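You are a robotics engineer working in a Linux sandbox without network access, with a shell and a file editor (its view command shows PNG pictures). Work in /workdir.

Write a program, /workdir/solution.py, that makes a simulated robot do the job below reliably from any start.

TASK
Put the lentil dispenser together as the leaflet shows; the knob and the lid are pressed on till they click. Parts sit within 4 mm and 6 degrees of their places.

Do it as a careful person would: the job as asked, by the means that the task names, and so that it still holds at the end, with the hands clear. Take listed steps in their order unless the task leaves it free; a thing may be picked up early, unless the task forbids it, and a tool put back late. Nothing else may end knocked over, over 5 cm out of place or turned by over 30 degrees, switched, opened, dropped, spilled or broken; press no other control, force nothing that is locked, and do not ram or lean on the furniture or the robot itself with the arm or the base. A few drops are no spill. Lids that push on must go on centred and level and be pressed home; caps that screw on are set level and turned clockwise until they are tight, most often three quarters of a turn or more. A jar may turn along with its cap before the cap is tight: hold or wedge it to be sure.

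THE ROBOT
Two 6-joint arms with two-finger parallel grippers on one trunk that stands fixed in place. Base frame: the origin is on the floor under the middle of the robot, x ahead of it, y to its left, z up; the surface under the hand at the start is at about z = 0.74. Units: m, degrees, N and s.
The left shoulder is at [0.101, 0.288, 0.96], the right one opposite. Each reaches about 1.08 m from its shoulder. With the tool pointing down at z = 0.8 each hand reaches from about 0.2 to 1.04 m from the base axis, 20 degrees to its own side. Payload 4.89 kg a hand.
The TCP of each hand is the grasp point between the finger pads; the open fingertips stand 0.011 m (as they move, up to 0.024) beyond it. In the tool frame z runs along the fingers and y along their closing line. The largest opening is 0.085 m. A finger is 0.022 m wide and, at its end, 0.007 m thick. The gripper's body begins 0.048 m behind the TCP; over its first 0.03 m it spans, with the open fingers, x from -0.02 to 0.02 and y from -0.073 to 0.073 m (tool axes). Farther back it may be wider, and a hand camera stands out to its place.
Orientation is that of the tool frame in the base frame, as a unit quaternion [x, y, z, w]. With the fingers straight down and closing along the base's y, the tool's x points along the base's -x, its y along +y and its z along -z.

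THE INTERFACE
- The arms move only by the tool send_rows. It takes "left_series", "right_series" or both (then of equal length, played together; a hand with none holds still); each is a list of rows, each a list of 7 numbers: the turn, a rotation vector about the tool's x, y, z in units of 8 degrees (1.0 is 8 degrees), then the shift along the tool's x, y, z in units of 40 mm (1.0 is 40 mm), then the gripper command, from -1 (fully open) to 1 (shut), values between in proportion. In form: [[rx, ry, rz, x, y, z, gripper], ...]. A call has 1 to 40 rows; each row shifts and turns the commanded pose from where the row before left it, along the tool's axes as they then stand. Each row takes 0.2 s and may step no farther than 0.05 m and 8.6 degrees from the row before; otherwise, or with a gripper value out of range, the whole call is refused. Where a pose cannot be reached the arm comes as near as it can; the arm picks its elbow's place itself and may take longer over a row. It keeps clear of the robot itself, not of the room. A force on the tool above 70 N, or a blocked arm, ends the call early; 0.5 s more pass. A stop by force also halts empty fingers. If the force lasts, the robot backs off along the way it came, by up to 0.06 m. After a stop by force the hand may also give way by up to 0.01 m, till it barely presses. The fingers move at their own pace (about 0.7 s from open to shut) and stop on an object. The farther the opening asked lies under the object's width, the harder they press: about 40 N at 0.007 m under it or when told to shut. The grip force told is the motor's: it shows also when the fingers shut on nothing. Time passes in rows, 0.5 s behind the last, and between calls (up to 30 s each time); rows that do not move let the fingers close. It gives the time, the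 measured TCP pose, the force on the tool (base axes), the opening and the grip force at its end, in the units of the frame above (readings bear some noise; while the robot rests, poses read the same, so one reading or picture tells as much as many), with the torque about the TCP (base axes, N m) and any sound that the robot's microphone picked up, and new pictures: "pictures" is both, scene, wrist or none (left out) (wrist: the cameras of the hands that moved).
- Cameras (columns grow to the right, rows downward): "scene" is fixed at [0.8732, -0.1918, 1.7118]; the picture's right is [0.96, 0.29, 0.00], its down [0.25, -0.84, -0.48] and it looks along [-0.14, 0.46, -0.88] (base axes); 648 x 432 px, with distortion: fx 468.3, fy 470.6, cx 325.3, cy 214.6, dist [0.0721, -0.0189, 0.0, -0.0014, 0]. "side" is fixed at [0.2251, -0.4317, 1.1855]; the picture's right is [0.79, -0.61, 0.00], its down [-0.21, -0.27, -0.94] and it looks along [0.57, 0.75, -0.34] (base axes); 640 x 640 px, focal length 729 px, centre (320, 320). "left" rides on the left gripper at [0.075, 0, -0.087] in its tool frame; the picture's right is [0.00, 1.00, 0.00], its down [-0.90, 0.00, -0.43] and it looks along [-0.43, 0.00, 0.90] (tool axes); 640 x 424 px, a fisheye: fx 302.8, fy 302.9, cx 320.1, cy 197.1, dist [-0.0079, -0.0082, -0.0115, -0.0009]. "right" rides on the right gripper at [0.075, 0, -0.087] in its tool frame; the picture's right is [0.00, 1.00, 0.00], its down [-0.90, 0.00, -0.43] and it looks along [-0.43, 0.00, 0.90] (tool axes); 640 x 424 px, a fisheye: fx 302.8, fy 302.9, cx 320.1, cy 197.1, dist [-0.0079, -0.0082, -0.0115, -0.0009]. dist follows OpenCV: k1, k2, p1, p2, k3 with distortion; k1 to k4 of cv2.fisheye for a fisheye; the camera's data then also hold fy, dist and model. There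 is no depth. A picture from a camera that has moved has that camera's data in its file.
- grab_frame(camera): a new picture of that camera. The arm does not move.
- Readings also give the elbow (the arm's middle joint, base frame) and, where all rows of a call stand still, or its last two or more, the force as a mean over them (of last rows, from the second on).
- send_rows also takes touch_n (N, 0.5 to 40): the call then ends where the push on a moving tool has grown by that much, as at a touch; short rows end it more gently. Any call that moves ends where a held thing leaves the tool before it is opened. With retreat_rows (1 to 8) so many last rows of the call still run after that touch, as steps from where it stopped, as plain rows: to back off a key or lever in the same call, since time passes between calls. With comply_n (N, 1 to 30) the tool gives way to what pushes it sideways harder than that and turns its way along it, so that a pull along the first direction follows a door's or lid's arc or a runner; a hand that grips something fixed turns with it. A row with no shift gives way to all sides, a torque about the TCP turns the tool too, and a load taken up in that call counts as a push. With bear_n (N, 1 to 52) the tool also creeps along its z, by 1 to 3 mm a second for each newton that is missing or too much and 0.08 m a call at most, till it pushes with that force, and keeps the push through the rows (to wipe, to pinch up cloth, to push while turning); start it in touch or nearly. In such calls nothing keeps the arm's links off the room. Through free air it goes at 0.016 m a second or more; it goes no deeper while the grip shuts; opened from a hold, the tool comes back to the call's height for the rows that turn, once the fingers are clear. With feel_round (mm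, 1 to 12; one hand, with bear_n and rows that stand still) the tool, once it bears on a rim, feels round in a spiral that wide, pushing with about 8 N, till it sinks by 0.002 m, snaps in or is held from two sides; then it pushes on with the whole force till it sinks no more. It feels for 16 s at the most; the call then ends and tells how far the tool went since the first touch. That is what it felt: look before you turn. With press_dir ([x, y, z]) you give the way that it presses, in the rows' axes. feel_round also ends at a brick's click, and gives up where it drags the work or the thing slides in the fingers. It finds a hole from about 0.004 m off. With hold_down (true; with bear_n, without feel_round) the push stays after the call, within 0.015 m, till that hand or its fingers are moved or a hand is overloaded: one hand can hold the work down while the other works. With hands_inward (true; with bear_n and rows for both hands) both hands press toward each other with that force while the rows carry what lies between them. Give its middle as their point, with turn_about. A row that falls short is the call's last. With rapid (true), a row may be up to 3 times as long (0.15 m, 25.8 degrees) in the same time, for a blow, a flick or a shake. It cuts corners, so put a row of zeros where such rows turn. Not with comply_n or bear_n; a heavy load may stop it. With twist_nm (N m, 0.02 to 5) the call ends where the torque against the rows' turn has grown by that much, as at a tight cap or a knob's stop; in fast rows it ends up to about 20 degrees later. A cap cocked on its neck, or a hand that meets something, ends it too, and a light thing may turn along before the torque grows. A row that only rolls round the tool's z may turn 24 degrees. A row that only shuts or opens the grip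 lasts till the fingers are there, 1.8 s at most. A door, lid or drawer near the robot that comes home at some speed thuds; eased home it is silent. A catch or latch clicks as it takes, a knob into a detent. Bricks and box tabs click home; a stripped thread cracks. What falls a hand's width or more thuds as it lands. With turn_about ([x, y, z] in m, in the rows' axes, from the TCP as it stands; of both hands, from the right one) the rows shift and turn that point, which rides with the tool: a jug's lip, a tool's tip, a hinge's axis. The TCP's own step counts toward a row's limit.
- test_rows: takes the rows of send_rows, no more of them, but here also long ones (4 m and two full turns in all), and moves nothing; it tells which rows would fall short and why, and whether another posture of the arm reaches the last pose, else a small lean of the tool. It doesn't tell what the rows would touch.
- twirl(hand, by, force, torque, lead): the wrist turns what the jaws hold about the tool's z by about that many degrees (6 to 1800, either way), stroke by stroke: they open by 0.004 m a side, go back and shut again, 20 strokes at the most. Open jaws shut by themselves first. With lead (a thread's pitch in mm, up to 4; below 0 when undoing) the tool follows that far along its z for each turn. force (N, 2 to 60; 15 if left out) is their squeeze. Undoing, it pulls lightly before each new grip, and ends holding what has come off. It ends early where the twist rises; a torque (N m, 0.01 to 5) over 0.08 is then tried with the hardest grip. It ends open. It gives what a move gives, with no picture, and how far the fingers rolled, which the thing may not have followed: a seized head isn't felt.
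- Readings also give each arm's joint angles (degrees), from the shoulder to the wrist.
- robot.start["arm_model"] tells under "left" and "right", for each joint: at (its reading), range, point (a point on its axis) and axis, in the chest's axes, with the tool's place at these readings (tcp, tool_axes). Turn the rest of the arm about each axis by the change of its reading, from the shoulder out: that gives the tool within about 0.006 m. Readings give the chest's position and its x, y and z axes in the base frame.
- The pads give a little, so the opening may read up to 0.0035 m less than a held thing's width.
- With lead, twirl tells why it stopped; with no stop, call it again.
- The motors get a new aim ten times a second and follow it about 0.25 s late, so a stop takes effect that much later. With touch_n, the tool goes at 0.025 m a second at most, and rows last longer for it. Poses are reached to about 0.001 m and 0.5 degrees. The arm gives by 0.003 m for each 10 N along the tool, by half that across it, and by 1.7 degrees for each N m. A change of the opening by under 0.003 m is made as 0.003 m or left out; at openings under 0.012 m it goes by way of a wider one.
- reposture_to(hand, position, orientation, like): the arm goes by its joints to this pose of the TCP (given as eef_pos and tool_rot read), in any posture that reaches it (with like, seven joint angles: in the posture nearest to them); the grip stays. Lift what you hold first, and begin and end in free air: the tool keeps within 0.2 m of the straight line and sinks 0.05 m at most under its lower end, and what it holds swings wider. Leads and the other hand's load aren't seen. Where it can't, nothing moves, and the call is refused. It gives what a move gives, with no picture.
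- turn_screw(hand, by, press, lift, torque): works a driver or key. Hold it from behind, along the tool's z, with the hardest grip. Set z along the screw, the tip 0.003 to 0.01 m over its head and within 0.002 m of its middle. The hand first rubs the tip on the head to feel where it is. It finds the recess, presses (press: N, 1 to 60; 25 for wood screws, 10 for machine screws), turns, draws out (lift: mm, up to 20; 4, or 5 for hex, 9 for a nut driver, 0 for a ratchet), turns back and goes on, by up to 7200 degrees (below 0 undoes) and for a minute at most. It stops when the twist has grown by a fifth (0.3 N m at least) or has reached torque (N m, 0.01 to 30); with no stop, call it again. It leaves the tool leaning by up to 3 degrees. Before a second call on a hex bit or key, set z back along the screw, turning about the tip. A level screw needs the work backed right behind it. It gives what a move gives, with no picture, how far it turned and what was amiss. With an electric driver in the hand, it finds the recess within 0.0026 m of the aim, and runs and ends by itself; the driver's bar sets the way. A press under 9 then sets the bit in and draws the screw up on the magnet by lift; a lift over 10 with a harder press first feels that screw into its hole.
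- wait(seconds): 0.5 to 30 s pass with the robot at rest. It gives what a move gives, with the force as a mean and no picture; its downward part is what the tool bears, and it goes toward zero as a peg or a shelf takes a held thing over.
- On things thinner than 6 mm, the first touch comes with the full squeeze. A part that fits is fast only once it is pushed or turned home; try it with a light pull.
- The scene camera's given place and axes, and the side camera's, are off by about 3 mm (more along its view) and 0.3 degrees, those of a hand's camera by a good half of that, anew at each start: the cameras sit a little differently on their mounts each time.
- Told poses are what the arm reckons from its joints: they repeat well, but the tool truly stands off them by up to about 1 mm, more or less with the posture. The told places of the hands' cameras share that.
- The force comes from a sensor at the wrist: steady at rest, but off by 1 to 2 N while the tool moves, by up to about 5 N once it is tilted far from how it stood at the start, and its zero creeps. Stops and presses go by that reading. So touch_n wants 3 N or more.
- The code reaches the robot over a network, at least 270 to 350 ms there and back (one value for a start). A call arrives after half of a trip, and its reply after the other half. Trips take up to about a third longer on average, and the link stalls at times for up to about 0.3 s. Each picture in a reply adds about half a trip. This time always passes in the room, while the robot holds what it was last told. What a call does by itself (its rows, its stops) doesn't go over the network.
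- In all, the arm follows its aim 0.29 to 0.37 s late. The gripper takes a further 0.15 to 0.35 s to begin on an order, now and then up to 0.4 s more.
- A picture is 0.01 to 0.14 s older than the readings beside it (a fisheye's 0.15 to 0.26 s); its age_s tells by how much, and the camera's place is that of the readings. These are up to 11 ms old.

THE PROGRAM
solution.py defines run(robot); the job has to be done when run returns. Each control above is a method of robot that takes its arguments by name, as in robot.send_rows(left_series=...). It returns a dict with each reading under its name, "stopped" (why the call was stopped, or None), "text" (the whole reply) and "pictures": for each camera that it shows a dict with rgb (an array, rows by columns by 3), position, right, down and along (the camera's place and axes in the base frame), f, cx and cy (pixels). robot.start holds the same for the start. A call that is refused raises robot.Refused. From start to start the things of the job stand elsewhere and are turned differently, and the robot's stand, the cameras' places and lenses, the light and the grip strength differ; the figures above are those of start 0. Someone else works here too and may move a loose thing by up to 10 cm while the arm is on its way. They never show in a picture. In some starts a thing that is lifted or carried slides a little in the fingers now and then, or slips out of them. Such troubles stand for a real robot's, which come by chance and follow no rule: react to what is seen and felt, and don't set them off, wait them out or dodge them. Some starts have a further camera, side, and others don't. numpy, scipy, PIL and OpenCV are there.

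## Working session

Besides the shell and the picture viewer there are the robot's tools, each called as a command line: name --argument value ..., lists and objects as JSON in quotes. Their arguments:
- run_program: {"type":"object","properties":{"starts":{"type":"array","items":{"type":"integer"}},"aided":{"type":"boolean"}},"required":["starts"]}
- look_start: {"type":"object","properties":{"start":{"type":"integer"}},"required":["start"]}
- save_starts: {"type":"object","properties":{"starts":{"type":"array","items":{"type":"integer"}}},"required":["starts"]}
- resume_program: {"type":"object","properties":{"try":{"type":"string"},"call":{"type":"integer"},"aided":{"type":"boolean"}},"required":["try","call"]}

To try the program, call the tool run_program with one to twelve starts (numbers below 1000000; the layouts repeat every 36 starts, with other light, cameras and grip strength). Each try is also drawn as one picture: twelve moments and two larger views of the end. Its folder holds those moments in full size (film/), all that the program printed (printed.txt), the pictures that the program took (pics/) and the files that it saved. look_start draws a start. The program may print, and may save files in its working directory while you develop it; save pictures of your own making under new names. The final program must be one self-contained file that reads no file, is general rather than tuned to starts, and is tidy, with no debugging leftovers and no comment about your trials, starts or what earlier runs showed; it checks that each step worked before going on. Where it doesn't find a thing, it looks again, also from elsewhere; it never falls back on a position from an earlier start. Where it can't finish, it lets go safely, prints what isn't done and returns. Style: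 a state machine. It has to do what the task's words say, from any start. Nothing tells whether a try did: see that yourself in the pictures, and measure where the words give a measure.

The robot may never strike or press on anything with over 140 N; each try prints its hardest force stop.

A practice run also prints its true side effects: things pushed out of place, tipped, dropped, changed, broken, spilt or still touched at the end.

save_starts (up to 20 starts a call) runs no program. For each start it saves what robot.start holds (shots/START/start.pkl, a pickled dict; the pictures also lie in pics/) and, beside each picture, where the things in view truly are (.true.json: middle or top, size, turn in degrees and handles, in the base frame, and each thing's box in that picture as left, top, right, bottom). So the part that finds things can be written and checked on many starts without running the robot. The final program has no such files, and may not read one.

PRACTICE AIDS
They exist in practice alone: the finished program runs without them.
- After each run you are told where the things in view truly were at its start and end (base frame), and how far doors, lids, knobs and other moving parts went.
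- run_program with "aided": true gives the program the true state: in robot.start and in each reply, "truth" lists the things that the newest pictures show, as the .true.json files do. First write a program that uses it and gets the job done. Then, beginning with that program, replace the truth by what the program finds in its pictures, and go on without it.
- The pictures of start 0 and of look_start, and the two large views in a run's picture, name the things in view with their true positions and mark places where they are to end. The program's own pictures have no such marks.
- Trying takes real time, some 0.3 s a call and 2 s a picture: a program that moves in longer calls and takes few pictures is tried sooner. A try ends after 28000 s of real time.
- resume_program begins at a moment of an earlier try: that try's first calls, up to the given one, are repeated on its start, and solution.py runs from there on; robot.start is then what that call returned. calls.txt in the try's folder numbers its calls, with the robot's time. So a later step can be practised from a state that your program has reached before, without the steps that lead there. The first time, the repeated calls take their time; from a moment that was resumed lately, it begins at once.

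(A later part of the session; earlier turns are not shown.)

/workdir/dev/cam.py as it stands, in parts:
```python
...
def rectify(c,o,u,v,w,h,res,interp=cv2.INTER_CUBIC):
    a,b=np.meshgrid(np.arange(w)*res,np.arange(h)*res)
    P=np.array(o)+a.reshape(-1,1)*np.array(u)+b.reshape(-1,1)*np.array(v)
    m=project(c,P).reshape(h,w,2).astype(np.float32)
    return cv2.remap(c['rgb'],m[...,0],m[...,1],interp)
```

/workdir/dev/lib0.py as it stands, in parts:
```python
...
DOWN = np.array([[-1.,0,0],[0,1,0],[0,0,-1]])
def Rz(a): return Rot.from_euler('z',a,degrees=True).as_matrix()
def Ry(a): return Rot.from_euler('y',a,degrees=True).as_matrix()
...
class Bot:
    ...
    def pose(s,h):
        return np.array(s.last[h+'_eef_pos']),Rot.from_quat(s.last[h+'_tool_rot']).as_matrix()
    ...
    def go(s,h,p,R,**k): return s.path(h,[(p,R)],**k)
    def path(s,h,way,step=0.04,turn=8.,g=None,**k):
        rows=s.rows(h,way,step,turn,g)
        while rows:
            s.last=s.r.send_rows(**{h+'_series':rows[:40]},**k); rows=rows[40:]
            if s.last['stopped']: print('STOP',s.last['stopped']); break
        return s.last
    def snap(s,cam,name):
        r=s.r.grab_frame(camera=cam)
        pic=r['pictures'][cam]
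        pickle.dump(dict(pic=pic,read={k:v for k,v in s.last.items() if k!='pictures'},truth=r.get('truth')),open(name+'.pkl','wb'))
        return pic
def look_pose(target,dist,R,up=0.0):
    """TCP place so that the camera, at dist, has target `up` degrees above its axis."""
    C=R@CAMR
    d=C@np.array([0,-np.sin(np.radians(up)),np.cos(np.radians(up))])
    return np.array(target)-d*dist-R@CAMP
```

```bash
cd /workdir; cat > dev/sheet.py <<'E'
import sys; sys.path.insert(0,'/workdir/dev')
from cam import *; import pickle
def crop(pic,c,half,px=480,gamma=0.8):
    p=np.array(pic['position']); a=np.array(c)-p; a/=np.linalg.norm(a)
    u=np.array(pic['right'])-a*(a@pic['right']); u/=np.linalg.norm(u); v=np.cross(a,u)
    u,v=-u,-v
    im=rectify(pic,np.array(c)-u*half-v*half,u,v,px,px,2*half/px)
    return (255*(im/255.)**gamma).astype(np.uint8)[:,:,::-1].copy()
def grid(ims,n):
    ims=list(ims)
    while len(ims)%n: ims.append(np.zeros_like(ims[0]))
    return np.vstack([np.hstack(ims[i:i+n]) for i in range(0,len(ims),n)])
def load(f): return pickle.load(open(f,'rb'))
E
python3 -c "
import sys; sys.path.insert(0,'dev')
from sheet import *
r='runs/004_start9/'
def row(n,c,h,ks=range(4),g=0.8): return [crop(load(r+f'{n}_{k}.pkl')['pic'],c,h,gamma=g) for k in ks]
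cv2.imwrite('tmp/a.png',grid(row('foot',[0.774,0.32,0.772],0.09)+row('bridge',[0.918,0.642,0.759],0.08)+row('tray',[0.764,0.464,0.762],0.06,g=0.45),4))
cv2.imwrite('tmp/b.png',grid(row('wheel',[0.713,0.185,0.775],0.045,[1,2,3,4])+row('post',[0.699,0.485,0.798],0.06)+row('can',[0.829,0.051,0.794],0.07),4))
cv2.imwrite('tmp/c.png',grid(row('cup',[0.774,0.7,0.777],0.045)+row('knob',[0.675,0.083,0.766],0.03,g=0.45)+row('lid',[0.681,-0.031,0.769],0.06,g=0.45),4))
"
```

```text
(no output)
```

View /workdir/tmp/a.png

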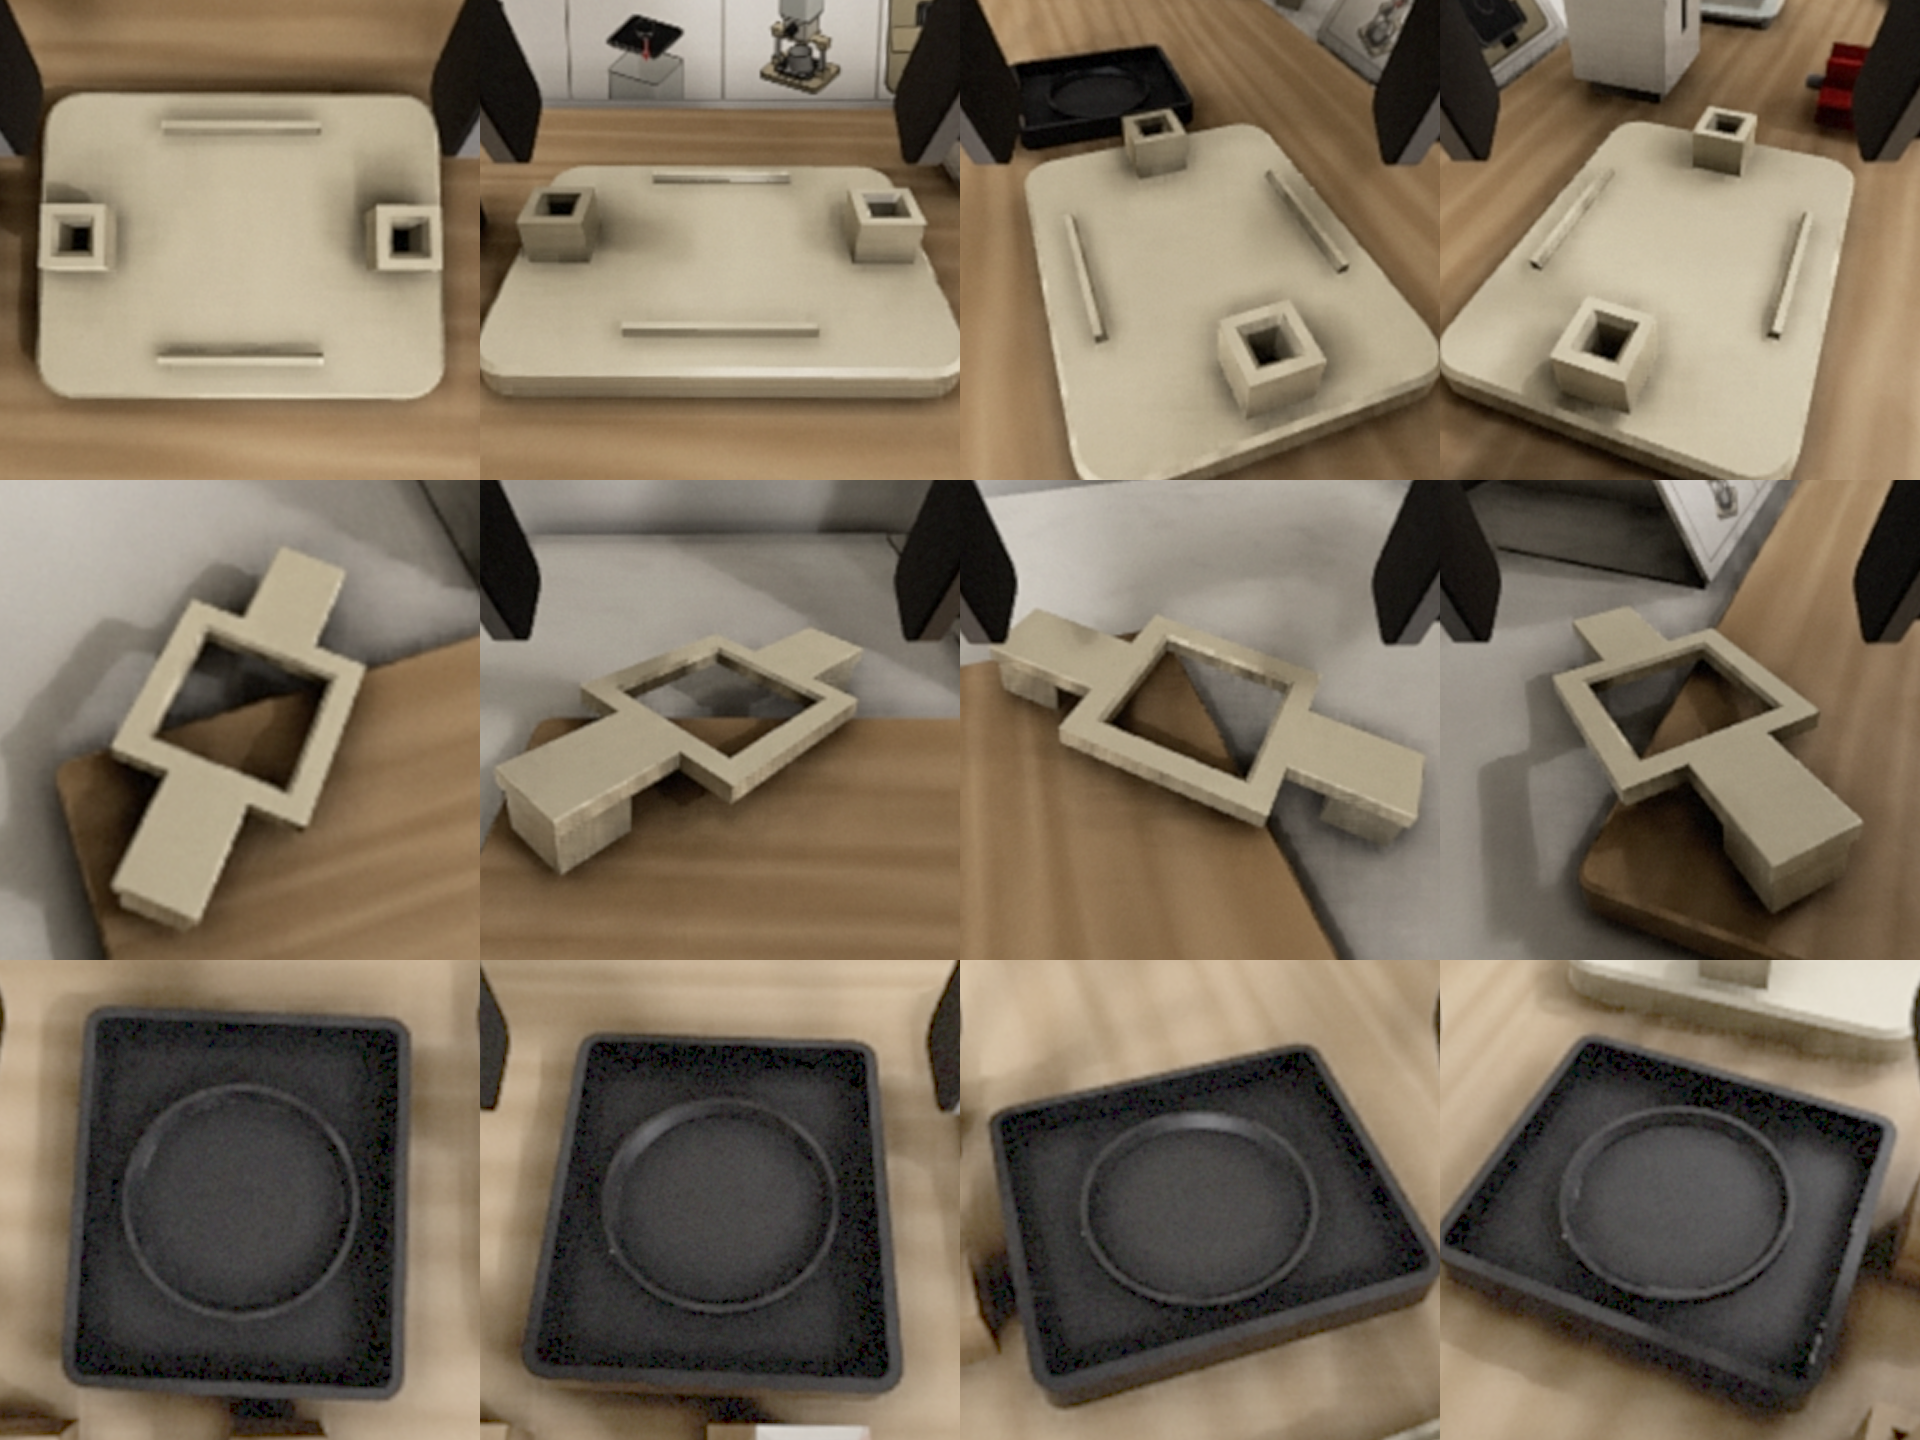

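View /workdir/tmp/b.png

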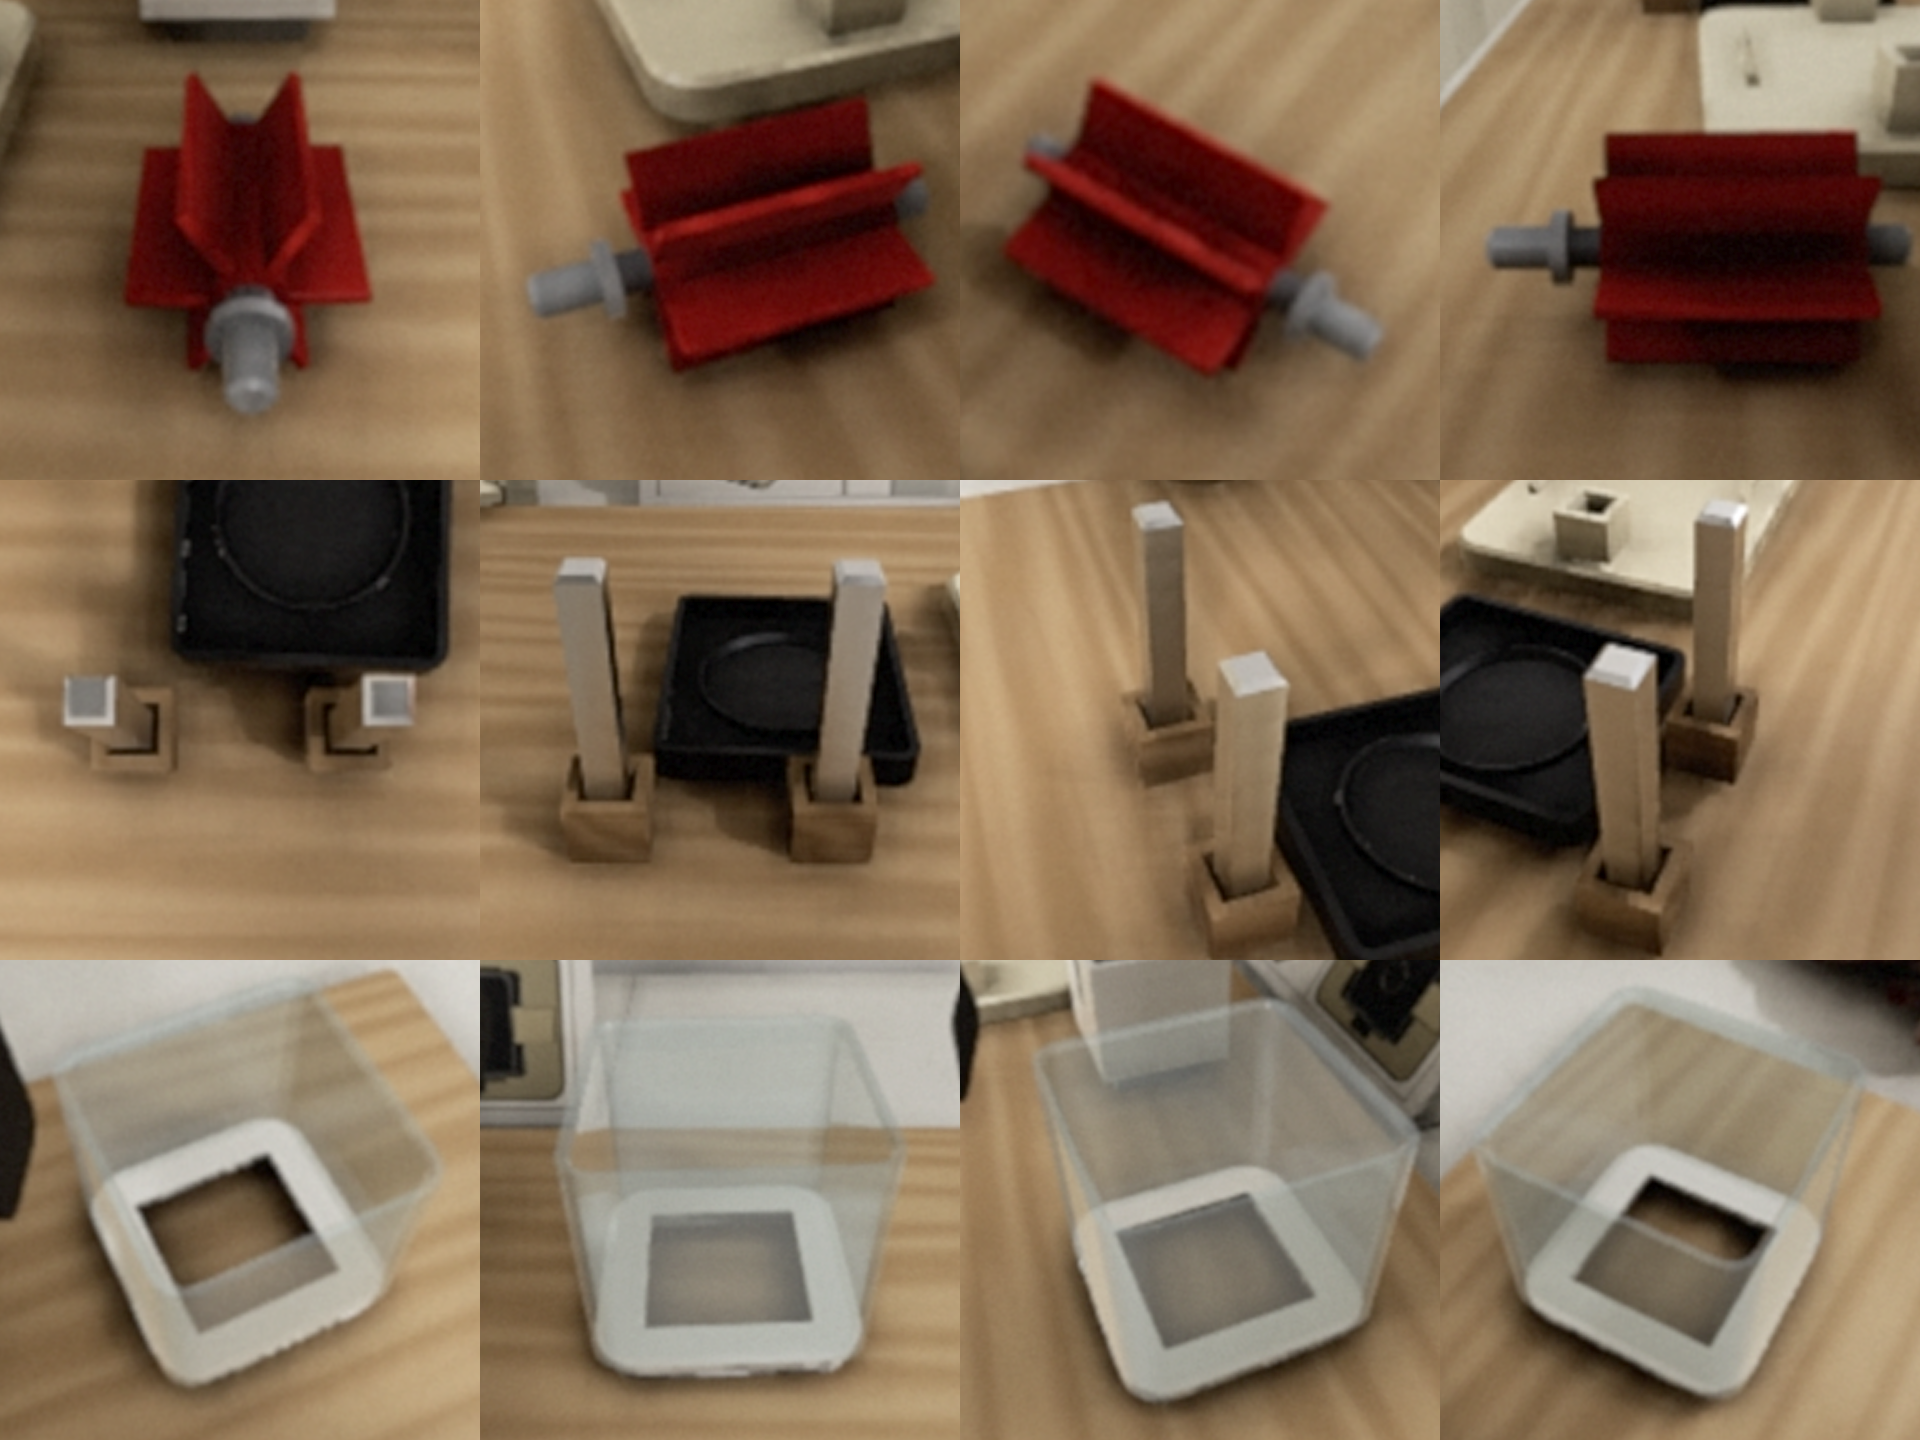

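View /workdir/tmp/c.png

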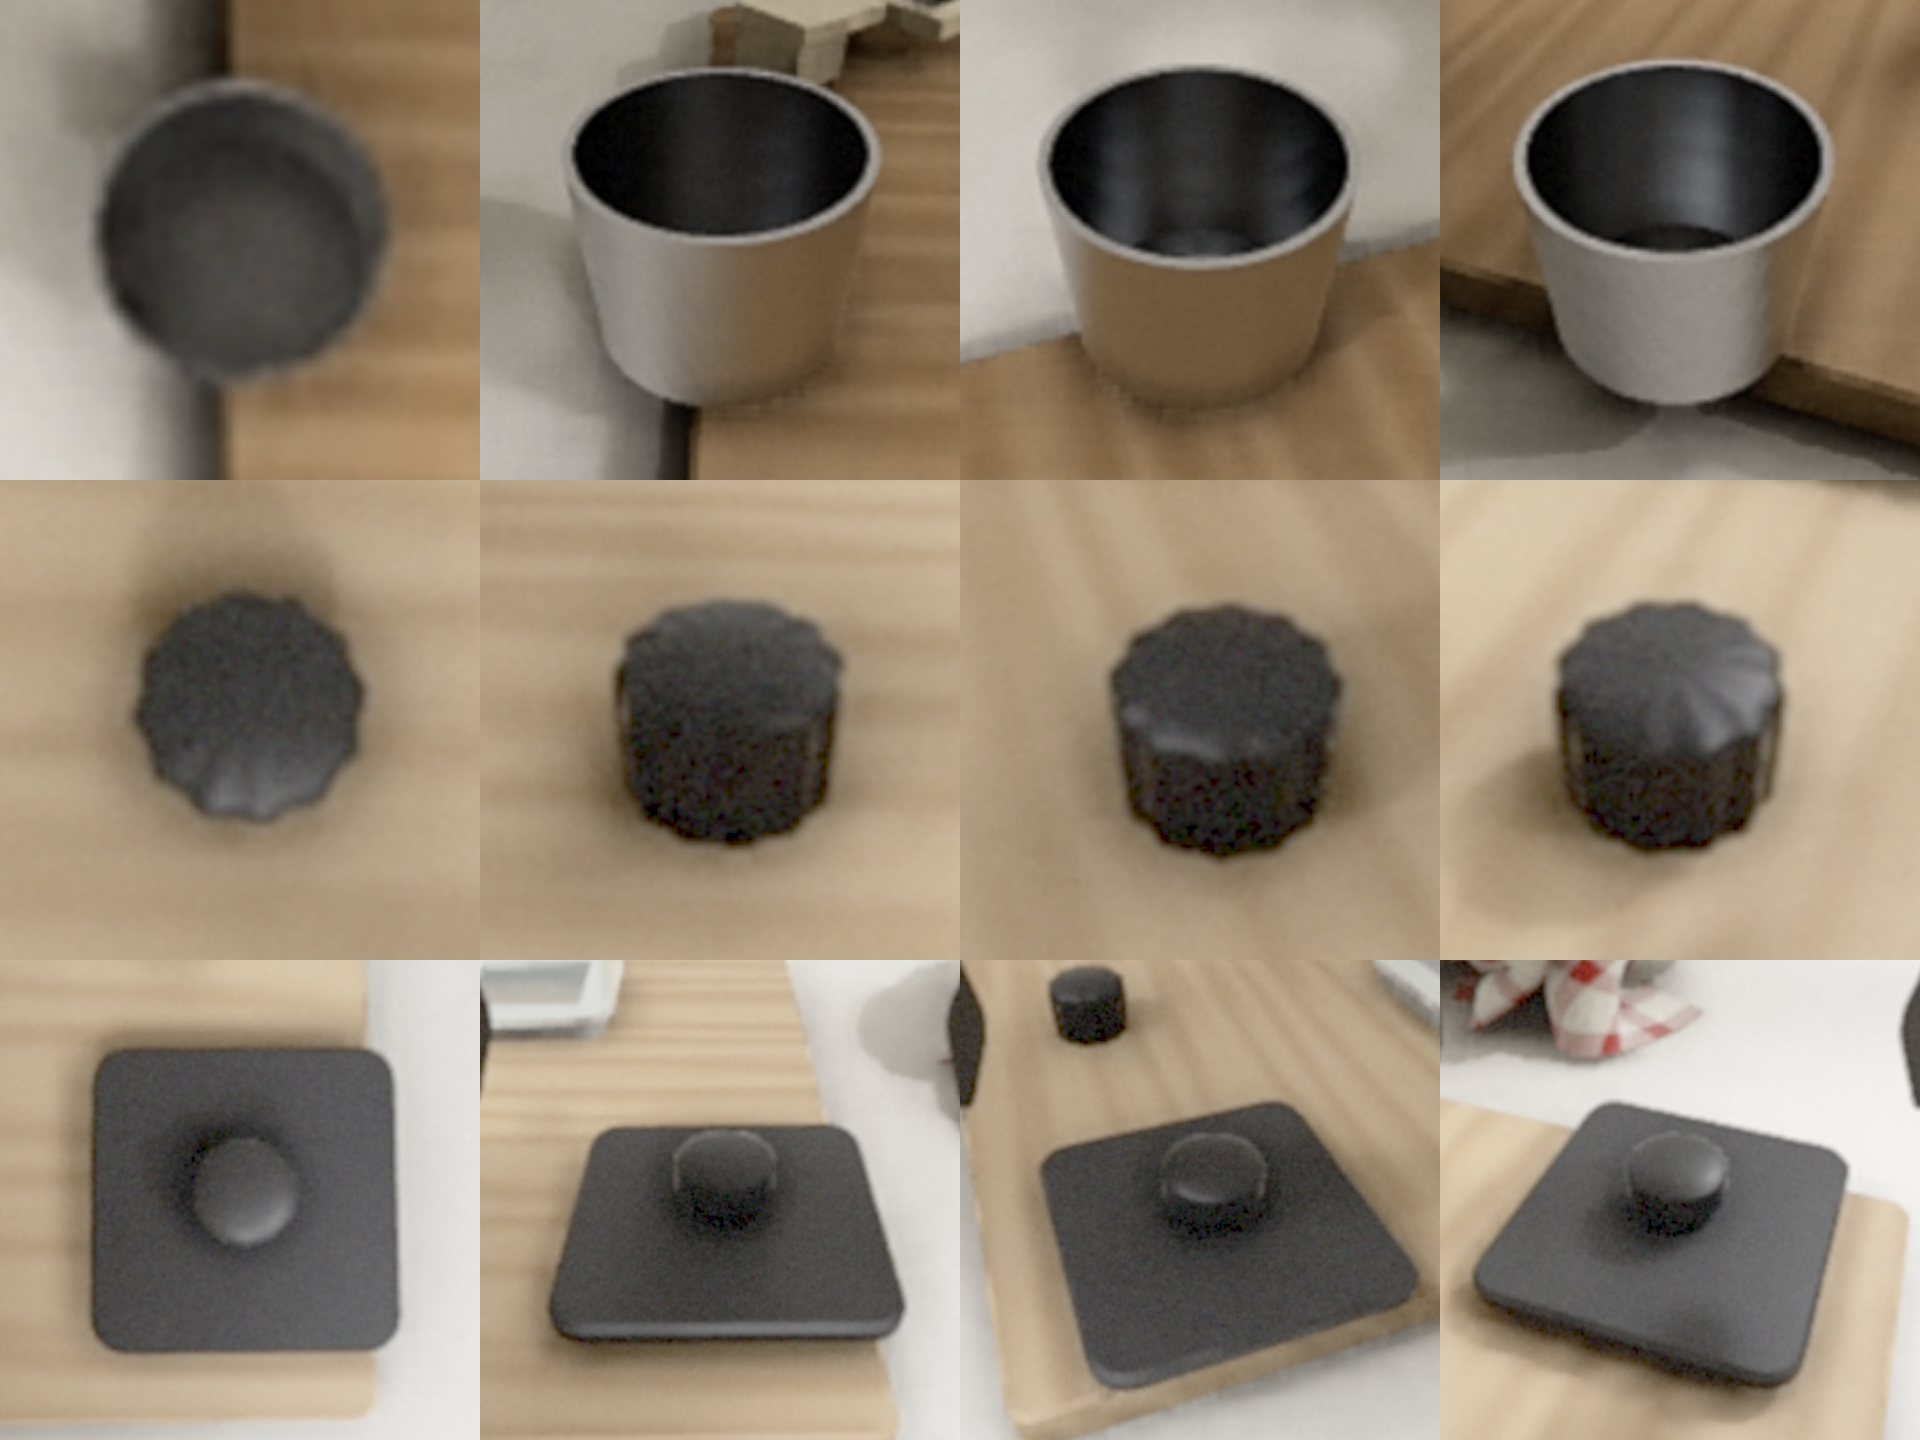

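```bash
cd /workdir
cat > dev/kin0.py <<'E'
def ik(h,p,R):
    s=1 if h=='left' else -1
    z=R[:,2]; w=np.array(p)-0.242*z-[0.06,0.42*s,0.96]
    rho=np.hypot(w[0],w[1]); phi=np.arctan2(w[1],w[0])+s*np.arcsin(0.134/rho)
    r=np.array([np.cos(phi),np.sin(phi),0]); l=np.array([-r[1],r[0],0])
    a=np.cross(z,l); a/=np.linalg.norm(a)
    q5=np.arccos(-s*z@l); q6=-s*np.arctan2(np.cross(-a,R[:,0])@z,-a@R[:,0])
    u=w-0.1*a; x,y=u@r,u[2]
    c=(x*x+y*y-0.425**2-0.392**2)/(2*0.425*0.392)
    if c>1: return None
    q3=np.arccos(c); q2=np.arctan2(x,y)-np.arctan2(0.392*np.sin(q3),0.425+0.392*c)
    q4=q2+q3+np.pi/2-np.arctan2(a@r,a[2])
    return np.degrees([-s*phi,q2,q3,q4,q5,q6])
E
cat > dev/e3.py <<'E'
def run(robot):
    b=Bot(robot)
    T={}
    for t in robot.start['truth']: T.setdefault(t['name'],[]).append(t)
    c=lambda n:np.array(T[n][0]['centre'])
    def show(h,tag):
        p,R=b.pose(h); q=ik(h,p,R)
        print(tag,b.last['t'],p,b.last[h+'_tool_rot'],b.last[h+'_joint angles'],None if q is None else q.round(1),b.last[h+'_contact_force'],b.last[h+'_finger_gap'],b.last[h+'_grip_force'])
    r=robot.test_rows(left_series=[[0,0,0,-20,0,0,-1]]); print({k:v for k,v in r.items() if k!='pictures'})
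    b.go('right',[0.5,-0.3,1.1],DOWN)
    b.go('left',[0.75,0.3,0.95],DOWN); show('left','go')
    for i in range(2): b.last=robot.wait(seconds=0.5); show('left','wait')
    for i in range(2): b.last=robot.send_rows(left_series=[[0,0,0,0,0,0,-1]]); show('left','zero')
    for d in [0.3]*5+[-0.3]*6+[1,-1,2,-2]:
        b.last=robot.send_rows(left_series=[[0,0,0,-d/40,0,0,-1],[0,0,0,0,0,0,-1]]); show('left',f'x{d}')
    def survey(h,name,c,views):
        for k,(yaw,tilt,dist,up) in enumerate(views):
            R=Rz(yaw)@Ry(-tilt)@DOWN
            p=look_pose(c,dist,R,up=up)
            p0,R0=b.pose(h)
            hi=max(p[2],p0[2],0.90)
            b.path(h,[([p0[0],p0[1],hi],R0),([p[0],p[1],hi],R),(p,R)],step=0.03)
            b.last=robot.wait(seconds=0.5)
            b.snap(h,f'{name}_{k}')
    survey('left','housing',c('wheel housing'),[(0,-10,0.18,0),(0,30,0.17,0),(-45,25,0.17,0),(-90,20,0.17,0)])
    def grip(g):
        b.g['left']=g; b.last=robot.send_rows(left_series=[[0,0,0,0,0,0,g]]*2); show('left','grip')
    RL=Rz(-53)@Ry(-80)@DOWN; PL=np.array([0.62,0.05,1.05])
    for name,n,yaw,z,op in [('housing','wheel housing',90,0.812,-1),('knob','turning knob',0,0.784,-0.2),('lid','canister lid',0,0.795,-0.2),('can','canister',2,0.822,-1),('bridge','bridge',-42,0.778,-1)]:
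        R=Rz(yaw)@DOWN; p=np.r_[c(n)[:2],z]
        p0,R0=b.pose('left')
        b.path('left',[([p0[0],p0[1],0.93],R0),([p[0],p[1],0.90],R)],g=op)
        b.go('left',p,R,step=0.015); show('left',name)
        grip(1.)
        b.snap('left',name+'_in')
        b.path('left',[([p[0],p[1],0.90],R),([0.72,0.2,1.0],DOWN),(PL,RL)],step=0.03,turn=6); show('left',name+' shown')
        tgt=PL+RL[:,2]*(z-c(n)[2]+0.01)
        for k,(yw,tl) in enumerate([(127,55),(100,45)]):
            RR=Rz(yw)@Ry(-tl)@DOWN; pr=look_pose(tgt,0.17,RR)
            if k==0: b.go('right',pr+[0,-0.1,0],RR)
            b.go('right',pr,RR); show('right',str(pr.round(3)))
            if name=='housing': print(b.last['text'][:300], b.last['stopped'])
            b.last=robot.wait(seconds=0.5)
            b.snap('right',f'{name}_u{k}')
        b.go('right',pr+[-0.05,-0.15,0.03],RR)
        b.path('left',[([0.72,0.2,1.0],DOWN),([p[0],p[1],0.90],R)],step=0.03,turn=6)
        b.go('left',p+[0,0,0.001],R,step=0.015)
        grip(op)
E
cat dev/lib0.py dev/kin0.py dev/e3.py > solution.py
```

```text
(no output)
```

run_program --starts '[9]' --aided true

```text
start 9: the program ran to its end; ended at 254 s after 114 calls; force stops 0; side effects: none; picture: runs/005_start9/film.png
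truly, at the start (base frame, m): dispenser foot middle [0.774, 0.32, 0.772], turned -90.0 degrees; spill tray middle [0.764, 0.464, 0.762], turned 178.0 degrees; catch cup middle [0.774, 0.7, 0.777], turned 124.0 degrees; post middle [0.699, 0.455, 0.798], turned -90.0 degrees; post middle [0.699, 0.515, 0.798], turned -90.0 degrees; bridge middle [0.918, 0.642, 0.759], turned 138.0 degrees; wheel housing middle [0.849, 0.185, 0.787], turned -90.0 degrees; paddle wheel middle [0.713, 0.185, 0.775], turned -90.0 degrees; canister middle [0.829, 0.051, 0.794], turned 2.0 degrees; turning knob middle [0.675, 0.083, 0.766], turned -84.0 degrees; canister lid middle [0.681, -0.031, 0.769], turned -90.0 degrees; checked napkin middle [0.82, -0.192, 0.761], its own corners [[0.827, -0.147, 0.741], [0.717, -0.17, 0.742], [0.845, -0.2, 0.78], [0.909, -0.246, 0.741]], 27% lying open
truly, at the end (base frame, m): dispenser foot middle [0.774, 0.32, 0.772], turned -90.0 degrees; spill tray middle [0.764, 0.464, 0.762], turned 178.0 degrees; catch cup middle [0.774, 0.7, 0.777], turned 124.0 degrees; post middle [0.699, 0.455, 0.798], turned -90.0 degrees; post middle [0.699, 0.515, 0.798], turned -90.0 degrees; bridge middle [0.92, 0.642, 0.759], turned 138.0 degrees; wheel housing middle [0.849, 0.185, 0.787], turned -90.0 degrees; paddle wheel middle [0.713, 0.185, 0.775], turned -90.0 degrees; canister middle [0.828, 0.051, 0.794], turned 2.0 degrees; turning knob middle [0.676, 0.083, 0.766], turned -83.0 degrees; canister lid middle [0.682, -0.03, 0.769], turned -91.0 degrees; dispenser leaflet middle [1.039, 0.32, 0.873], turned -90.0 degrees; dispenser board middle [0.774, 0.32, 0.758], turned -90.0 degrees; checked napkin middle [0.82, -0.192, 0.761], its own corners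 [[0.827, -0.147, 0.741], [0.717, -0.17, 0.742], [0.845, -0.2, 0.78], [0.909, -0.246, 0.741]], 27% lying open
296, -0.249] [8.4, 22.6, 0.0, 80.3, 101.3, 44.6, -92.6] [  8.4  22.6  80.3 101.2  44.5 -92.6] [-0.5, 2.9, -2.4] 0.0853 0.1
grip 174.1 [ 0.6813 -0.0308  0.7955] [0.003, 1.0, 0.003, 0.002] [26.0, 48.8, 0.0, 72.2, 121.2, 90.4, 25.7] [ 26.   48.9  72.2 121.1  90.4  25.7] [-0.7, -0.6, 0.0] 0.0515 0.0
can 179.3 [0.8295 0.0514 0.8231] [-0.018, 1.0, -0.001, 0.003] [16.6, 59.3, 0.0, 47.4, 107.1, 90.1, 18.7] [ 16.6  59.3  47.3 107.   90.   18.6] [-0.6, -1.2, -0.7] 0.0853 0.1
grip 181.9 [0.8293 0.0513 0.8233] [-0.018, 1.0, -0.001, 0.003] [16.6, 59.3, 0.0, 47.5, 107.2, 90.0, 18.7] [ 16.6  59.3  47.4 107.   90.   18.6] [-2.1, -0.9, 2.9] 0.076 42.8
can shown 188.8 [0.6212 0.0491 1.0496] [0.342, 0.687, -0.287, 0.573] [6.3, 29.0, 0.0, 119.7, 223.9, 44.2, -10.7] [  6.2  29.1 119.7 224.   44.1 -10.6] [-2.8, -3.8, -1.2] 0.076 42.3
[ 0.675 -0.023  1.083] 192.4 [ 0.675  -0.0225  1.0828] [0.794, -0.396, -0.414, -0.205] [8.0, 42.5, 0.0, 46.8, 54.4, 44.3, -134.0] [   8.1   42.5   46.8   54.5   44.3 -134. ] [0.7, 3.1, -3.1] 0.0853 0.1
[ 0.65  -0.025  1.091] 196.2 [ 0.6509 -0.0252  1.0921] [0.708, -0.593, -0.295, -0.247] [8.3, 22.8, 0.0, 79.8, 100.7, 44.9, -92.6] [  8.3  22.8  79.9 100.8  44.8 -92.6] [0.0, 3.4, -2.5] 0.0853 0.0
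grip 210.2 [0.8288 0.051  0.8236] [-0.02, 1.0, 0.0, -0.001] [16.6, 59.5, 0.0, 46.7, 106.2, 90.0, 18.9] [ 16.6  59.5  46.7 106.1  90.   18.9] [0.1, -0.6, 0.1] 0.0848 0.1
bridge 217.8 [0.9176 0.6422 0.7773] [0.357, 0.934, 0.003, -0.001] [-23.1, 68.5, 0.0, 35.7, 104.3, 90.4, -65.0] [-23.1  68.5  35.8 104.5  90.3 -65. ] [-0.3, -0.7, 0.4] 0.0848 0.0
grip 220.6 [0.9176 0.6423 0.7778] [0.359, 0.933, 0.003, -0.001] [-23.1, 68.5, 0.0, 35.7, 104.3, 90.4, -65.3] [-23.1  68.5  35.8 104.4  90.3 -65.2] [-0.4, -0.9, 0.1] 0.0633 42.4
bridge shown 229.9 [0.6197 0.0504 1.0511] [0.34, 0.688, -0.289, 0.573] [6.1, 28.7, 0.0, 120.0, 223.9, 44.0, -10.3] [  6.1  28.8 120.  224.   44.  -10.3] [-2.2, -4.3, -1.1] 0.0633 42.7
[ 0.669 -0.015  1.084] 233.5 [ 0.6688 -0.0158  1.0842] [0.795, -0.395, -0.41, -0.207] [8.6, 41.3, 0.0, 48.7, 56.2, 44.0, -133.2] [   8.6   41.3   48.6   56.3   44.  -133.2] [0.2, 3.1, -2.9] 0.0853 0.1
[ 0.645 -0.018  1.093] 237.4 [ 0.6453 -0.018   1.0945] [0.705, -0.595, -0.298, -0.245] [8.9, 22.6, 0.0, 80.0, 100.9, 44.6, -91.5] [  8.9  22.5  80.1 101.1  44.6 -91.4] [-0.2, 3.4, -2.2] 0.0853 0.1
grip 254.1 [0.9194 0.6427 0.7784] [0.36, 0.933, 0.0, 0.002] [-23.3, 68.7, 0.0, 35.1, 104.0, 89.8, -65.5] [-23.3  68.8  35.1 104.   89.8 -65.5] [-0.5, -0.8, 0.2] 0.0853 0.0
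```

```bash
cd /workdir; head -22 runs/005_start9/printed.txt | cut -c1-420 | awk '{ if (NR==1) print; else print substr($0,1,125)}'; grep -E "^grip" runs/005_start9/printed.txt | awk '{print $(NF-1),$NF}' | tr '\n' ';'; python3 -c "
import sys; sys.path.insert(0,'dev')
from sheet import *
from scipy.spatial.transform import Rotation as Rot
r='runs/005_start9/'
ims=[crop(load(r+f'housing_{k}.pkl')['pic'],[0.849,0.185,0.787],0.055,px=450) for k in range(4)]
for n,dz,h,g in [('housing',0.04,0.05,0.7),('knob',0.025,0.03,0.4),('lid',0.03,0.06,0.4),('can',0.05,0.06,0.8),('bridge',0.02,0.08,0.7)]:
  for k in range(2):
    d=load(r+f'{n}_u{k}.pkl'); R=Rot.from_quat(d['read']['left_tool_rot']).as_matrix()
    ims.append(crop(d['pic'],np.array(d['read']['left_eef_pos'])+R[:,2]*dz,h,px=450,gamma=g))
cv2.imwrite('tmp/a.png',grid(ims,4))
cv2.imwrite('tmp/b.png',grid([load(r+f'{n}_in.pkl')['pic']['rgb'][:,:,::-1] for n in ['housing','knob','lid','can']],2))
"
```

```text
{'stopped': None, 'text': 'left hand would fall short: row 1 (row 1: joint 3 at its end (1 is at the shoulder); short by 0.322 m and 0.0 degrees; no clear posture reaches the last pose from here)', 'left hand would fall short': 'row 1 (row 1: joint 3 at its end (1 is at the shoulder); short by 0.322 m and 0.0 degrees; no clear posture reaches the last pose from here)', 'truth': [{'name': 'dispenser foot', 'centre': [
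go 6.0 [0.7497 0.3    0.9497] [0.001, 1.0, 0.001, -0.002] [-1.2, 31.0, 0.0, 78.7, 109.6, 90.1, -1.3] [ -1.1  31.   78.7 109.5
wait 7.4 [0.7497 0.3003 0.9499] [0.001, 1.0, 0.0, 0.0] [-1.2, 30.9, 0.0, 78.9, 109.8, 90.0, -1.3] [ -1.2  30.9  78.9 109.8  9
wait 8.8 [0.7497 0.3003 0.9499] [0.001, 1.0, 0.0, 0.0] [-1.2, 30.9, 0.0, 78.9, 109.8, 90.0, -1.3] [ -1.2  30.9  78.9 109.8  9
zero 10.2 [0.7497 0.3003 0.9499] [0.001, 1.0, 0.0, 0.0] [-1.2, 30.9, 0.0, 78.9, 109.8, 90.0, -1.3] [ -1.2  30.9  78.9 109.8  
zero 11.5 [0.7497 0.3003 0.9499] [0.001, 1.0, 0.0, 0.0] [-1.2, 30.9, 0.0, 78.9, 109.8, 90.0, -1.3] [ -1.2  30.9  78.9 109.8  
x0.3 12.9 [0.7497 0.3003 0.9499] [0.001, 1.0, 0.0, 0.0] [-1.2, 30.9, 0.0, 78.9, 109.8, 90.0, -1.3] [ -1.2  30.9  78.9 109.8  
x0.3 14.4 [0.7497 0.3003 0.9499] [0.001, 1.0, 0.0, 0.0] [-1.2, 30.9, 0.0, 78.9, 109.8, 90.0, -1.3] [ -1.2  30.9  78.9 109.8  
x0.3 15.9 [0.7506 0.3011 0.9499] [0.001, 1.0, 0.0, 0.0] [-1.2, 31.0, 0.0, 78.7, 109.8, 90.0, -1.3] [ -1.3  31.   78.7 109.7  
x0.3 17.4 [0.7515 0.3003 0.9499] [0.001, 1.0, 0.0, 0.0] [-1.2, 31.1, 0.0, 78.6, 109.7, 90.0, -1.3] [ -1.2  31.1  78.5 109.7  
x0.3 18.9 [0.7515 0.3003 0.9499] [0.001, 1.0, 0.0, 0.0] [-1.2, 31.1, 0.0, 78.6, 109.7, 90.0, -1.3] [ -1.2  31.1  78.5 109.7  
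x-0.3 20.4 [0.7515 0.3003 0.9498] [0.001, 1.0, 0.0, 0.0] [-1.2, 31.1, 0.0, 78.6, 109.7, 90.0, -1.3] [ -1.2  31.1  78.5 109.7 
x-0.3 21.9 [0.7515 0.3003 0.9498] [0.001, 1.0, 0.0, 0.0] [-1.2, 31.1, 0.0, 78.6, 109.7, 90.0, -1.3] [ -1.2  31.1  78.5 109.7 
x-0.3 23.4 [0.7506 0.301  0.9498] [0.001, 1.0, 0.0, 0.0] [-1.2, 31.0, 0.0, 78.7, 109.8, 90.0, -1.3] [ -1.2  31.   78.7 109.8 
x-0.3 24.8 [0.7501 0.3    0.9499] [0.001, 1.0, 0.0, 0.0] [-1.2, 30.9, 0.0, 78.9, 109.8, 90.0, -1.3] [ -1.2  31.   78.8 109.8 
x-0.3 26.3 [0.7501 0.3001 0.9499] [0.001, 1.0, 0.0, 0.0] [-1.2, 30.9, 0.0, 78.9, 109.8, 90.0, -1.3] [ -1.2  31.   78.8 109.8 
x-0.3 27.9 [0.7501 0.3001 0.9499] [0.001, 1.0, 0.0, 0.0] [-1.2, 30.9, 0.0, 78.9, 109.8, 90.0, -1.3] [ -1.2  31.   78.8 109.8 
x1 29.4 [0.7501 0.3001 0.9499] [0.001, 1.0, 0.0, 0.0] [-1.2, 30.9, 0.0, 78.9, 109.8, 90.0, -1.3] [ -1.2  31.   78.8 109.8  90
x-1 30.9 [0.7501 0.3001 0.9499] [0.001, 1.0, 0.0, 0.0] [-1.2, 30.9, 0.0, 78.9, 109.8, 90.0, -1.3] [ -1.2  31.   78.8 109.8  9
x2 32.4 [0.7512 0.3    0.95  ] [0.001, 1.0, 0.0, 0.0] [-1.2, 31.1, 0.0, 78.6, 109.7, 90.0, -1.3] [ -1.2  31.1  78.6 109.7  90
x-2 33.9 [0.7499 0.3002 0.9499] [0.001, 1.0, 0.0, 0.0] [-1.2, 30.9, 0.0, 78.9, 109.8, 90.0, -1.3] [ -1.2  30.9  78.9 109.8  9
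housing 62.4 [0.8486 0.1852 0.8126] [-0.707, 0.707, -0.001, -0.001] [7.2, 55.2, 0.0, 57.0, 112.2, 89.9, 97.1] [  7.2  55.1  5
0.056 42.7;0.0853 0.1;0.028 42.7;0.0515 0.0;0.024 42.7;0.0515 0.0;0.076 42.8;0.0848 0.1;0.0633 42.4;0.0853 0.0;
```

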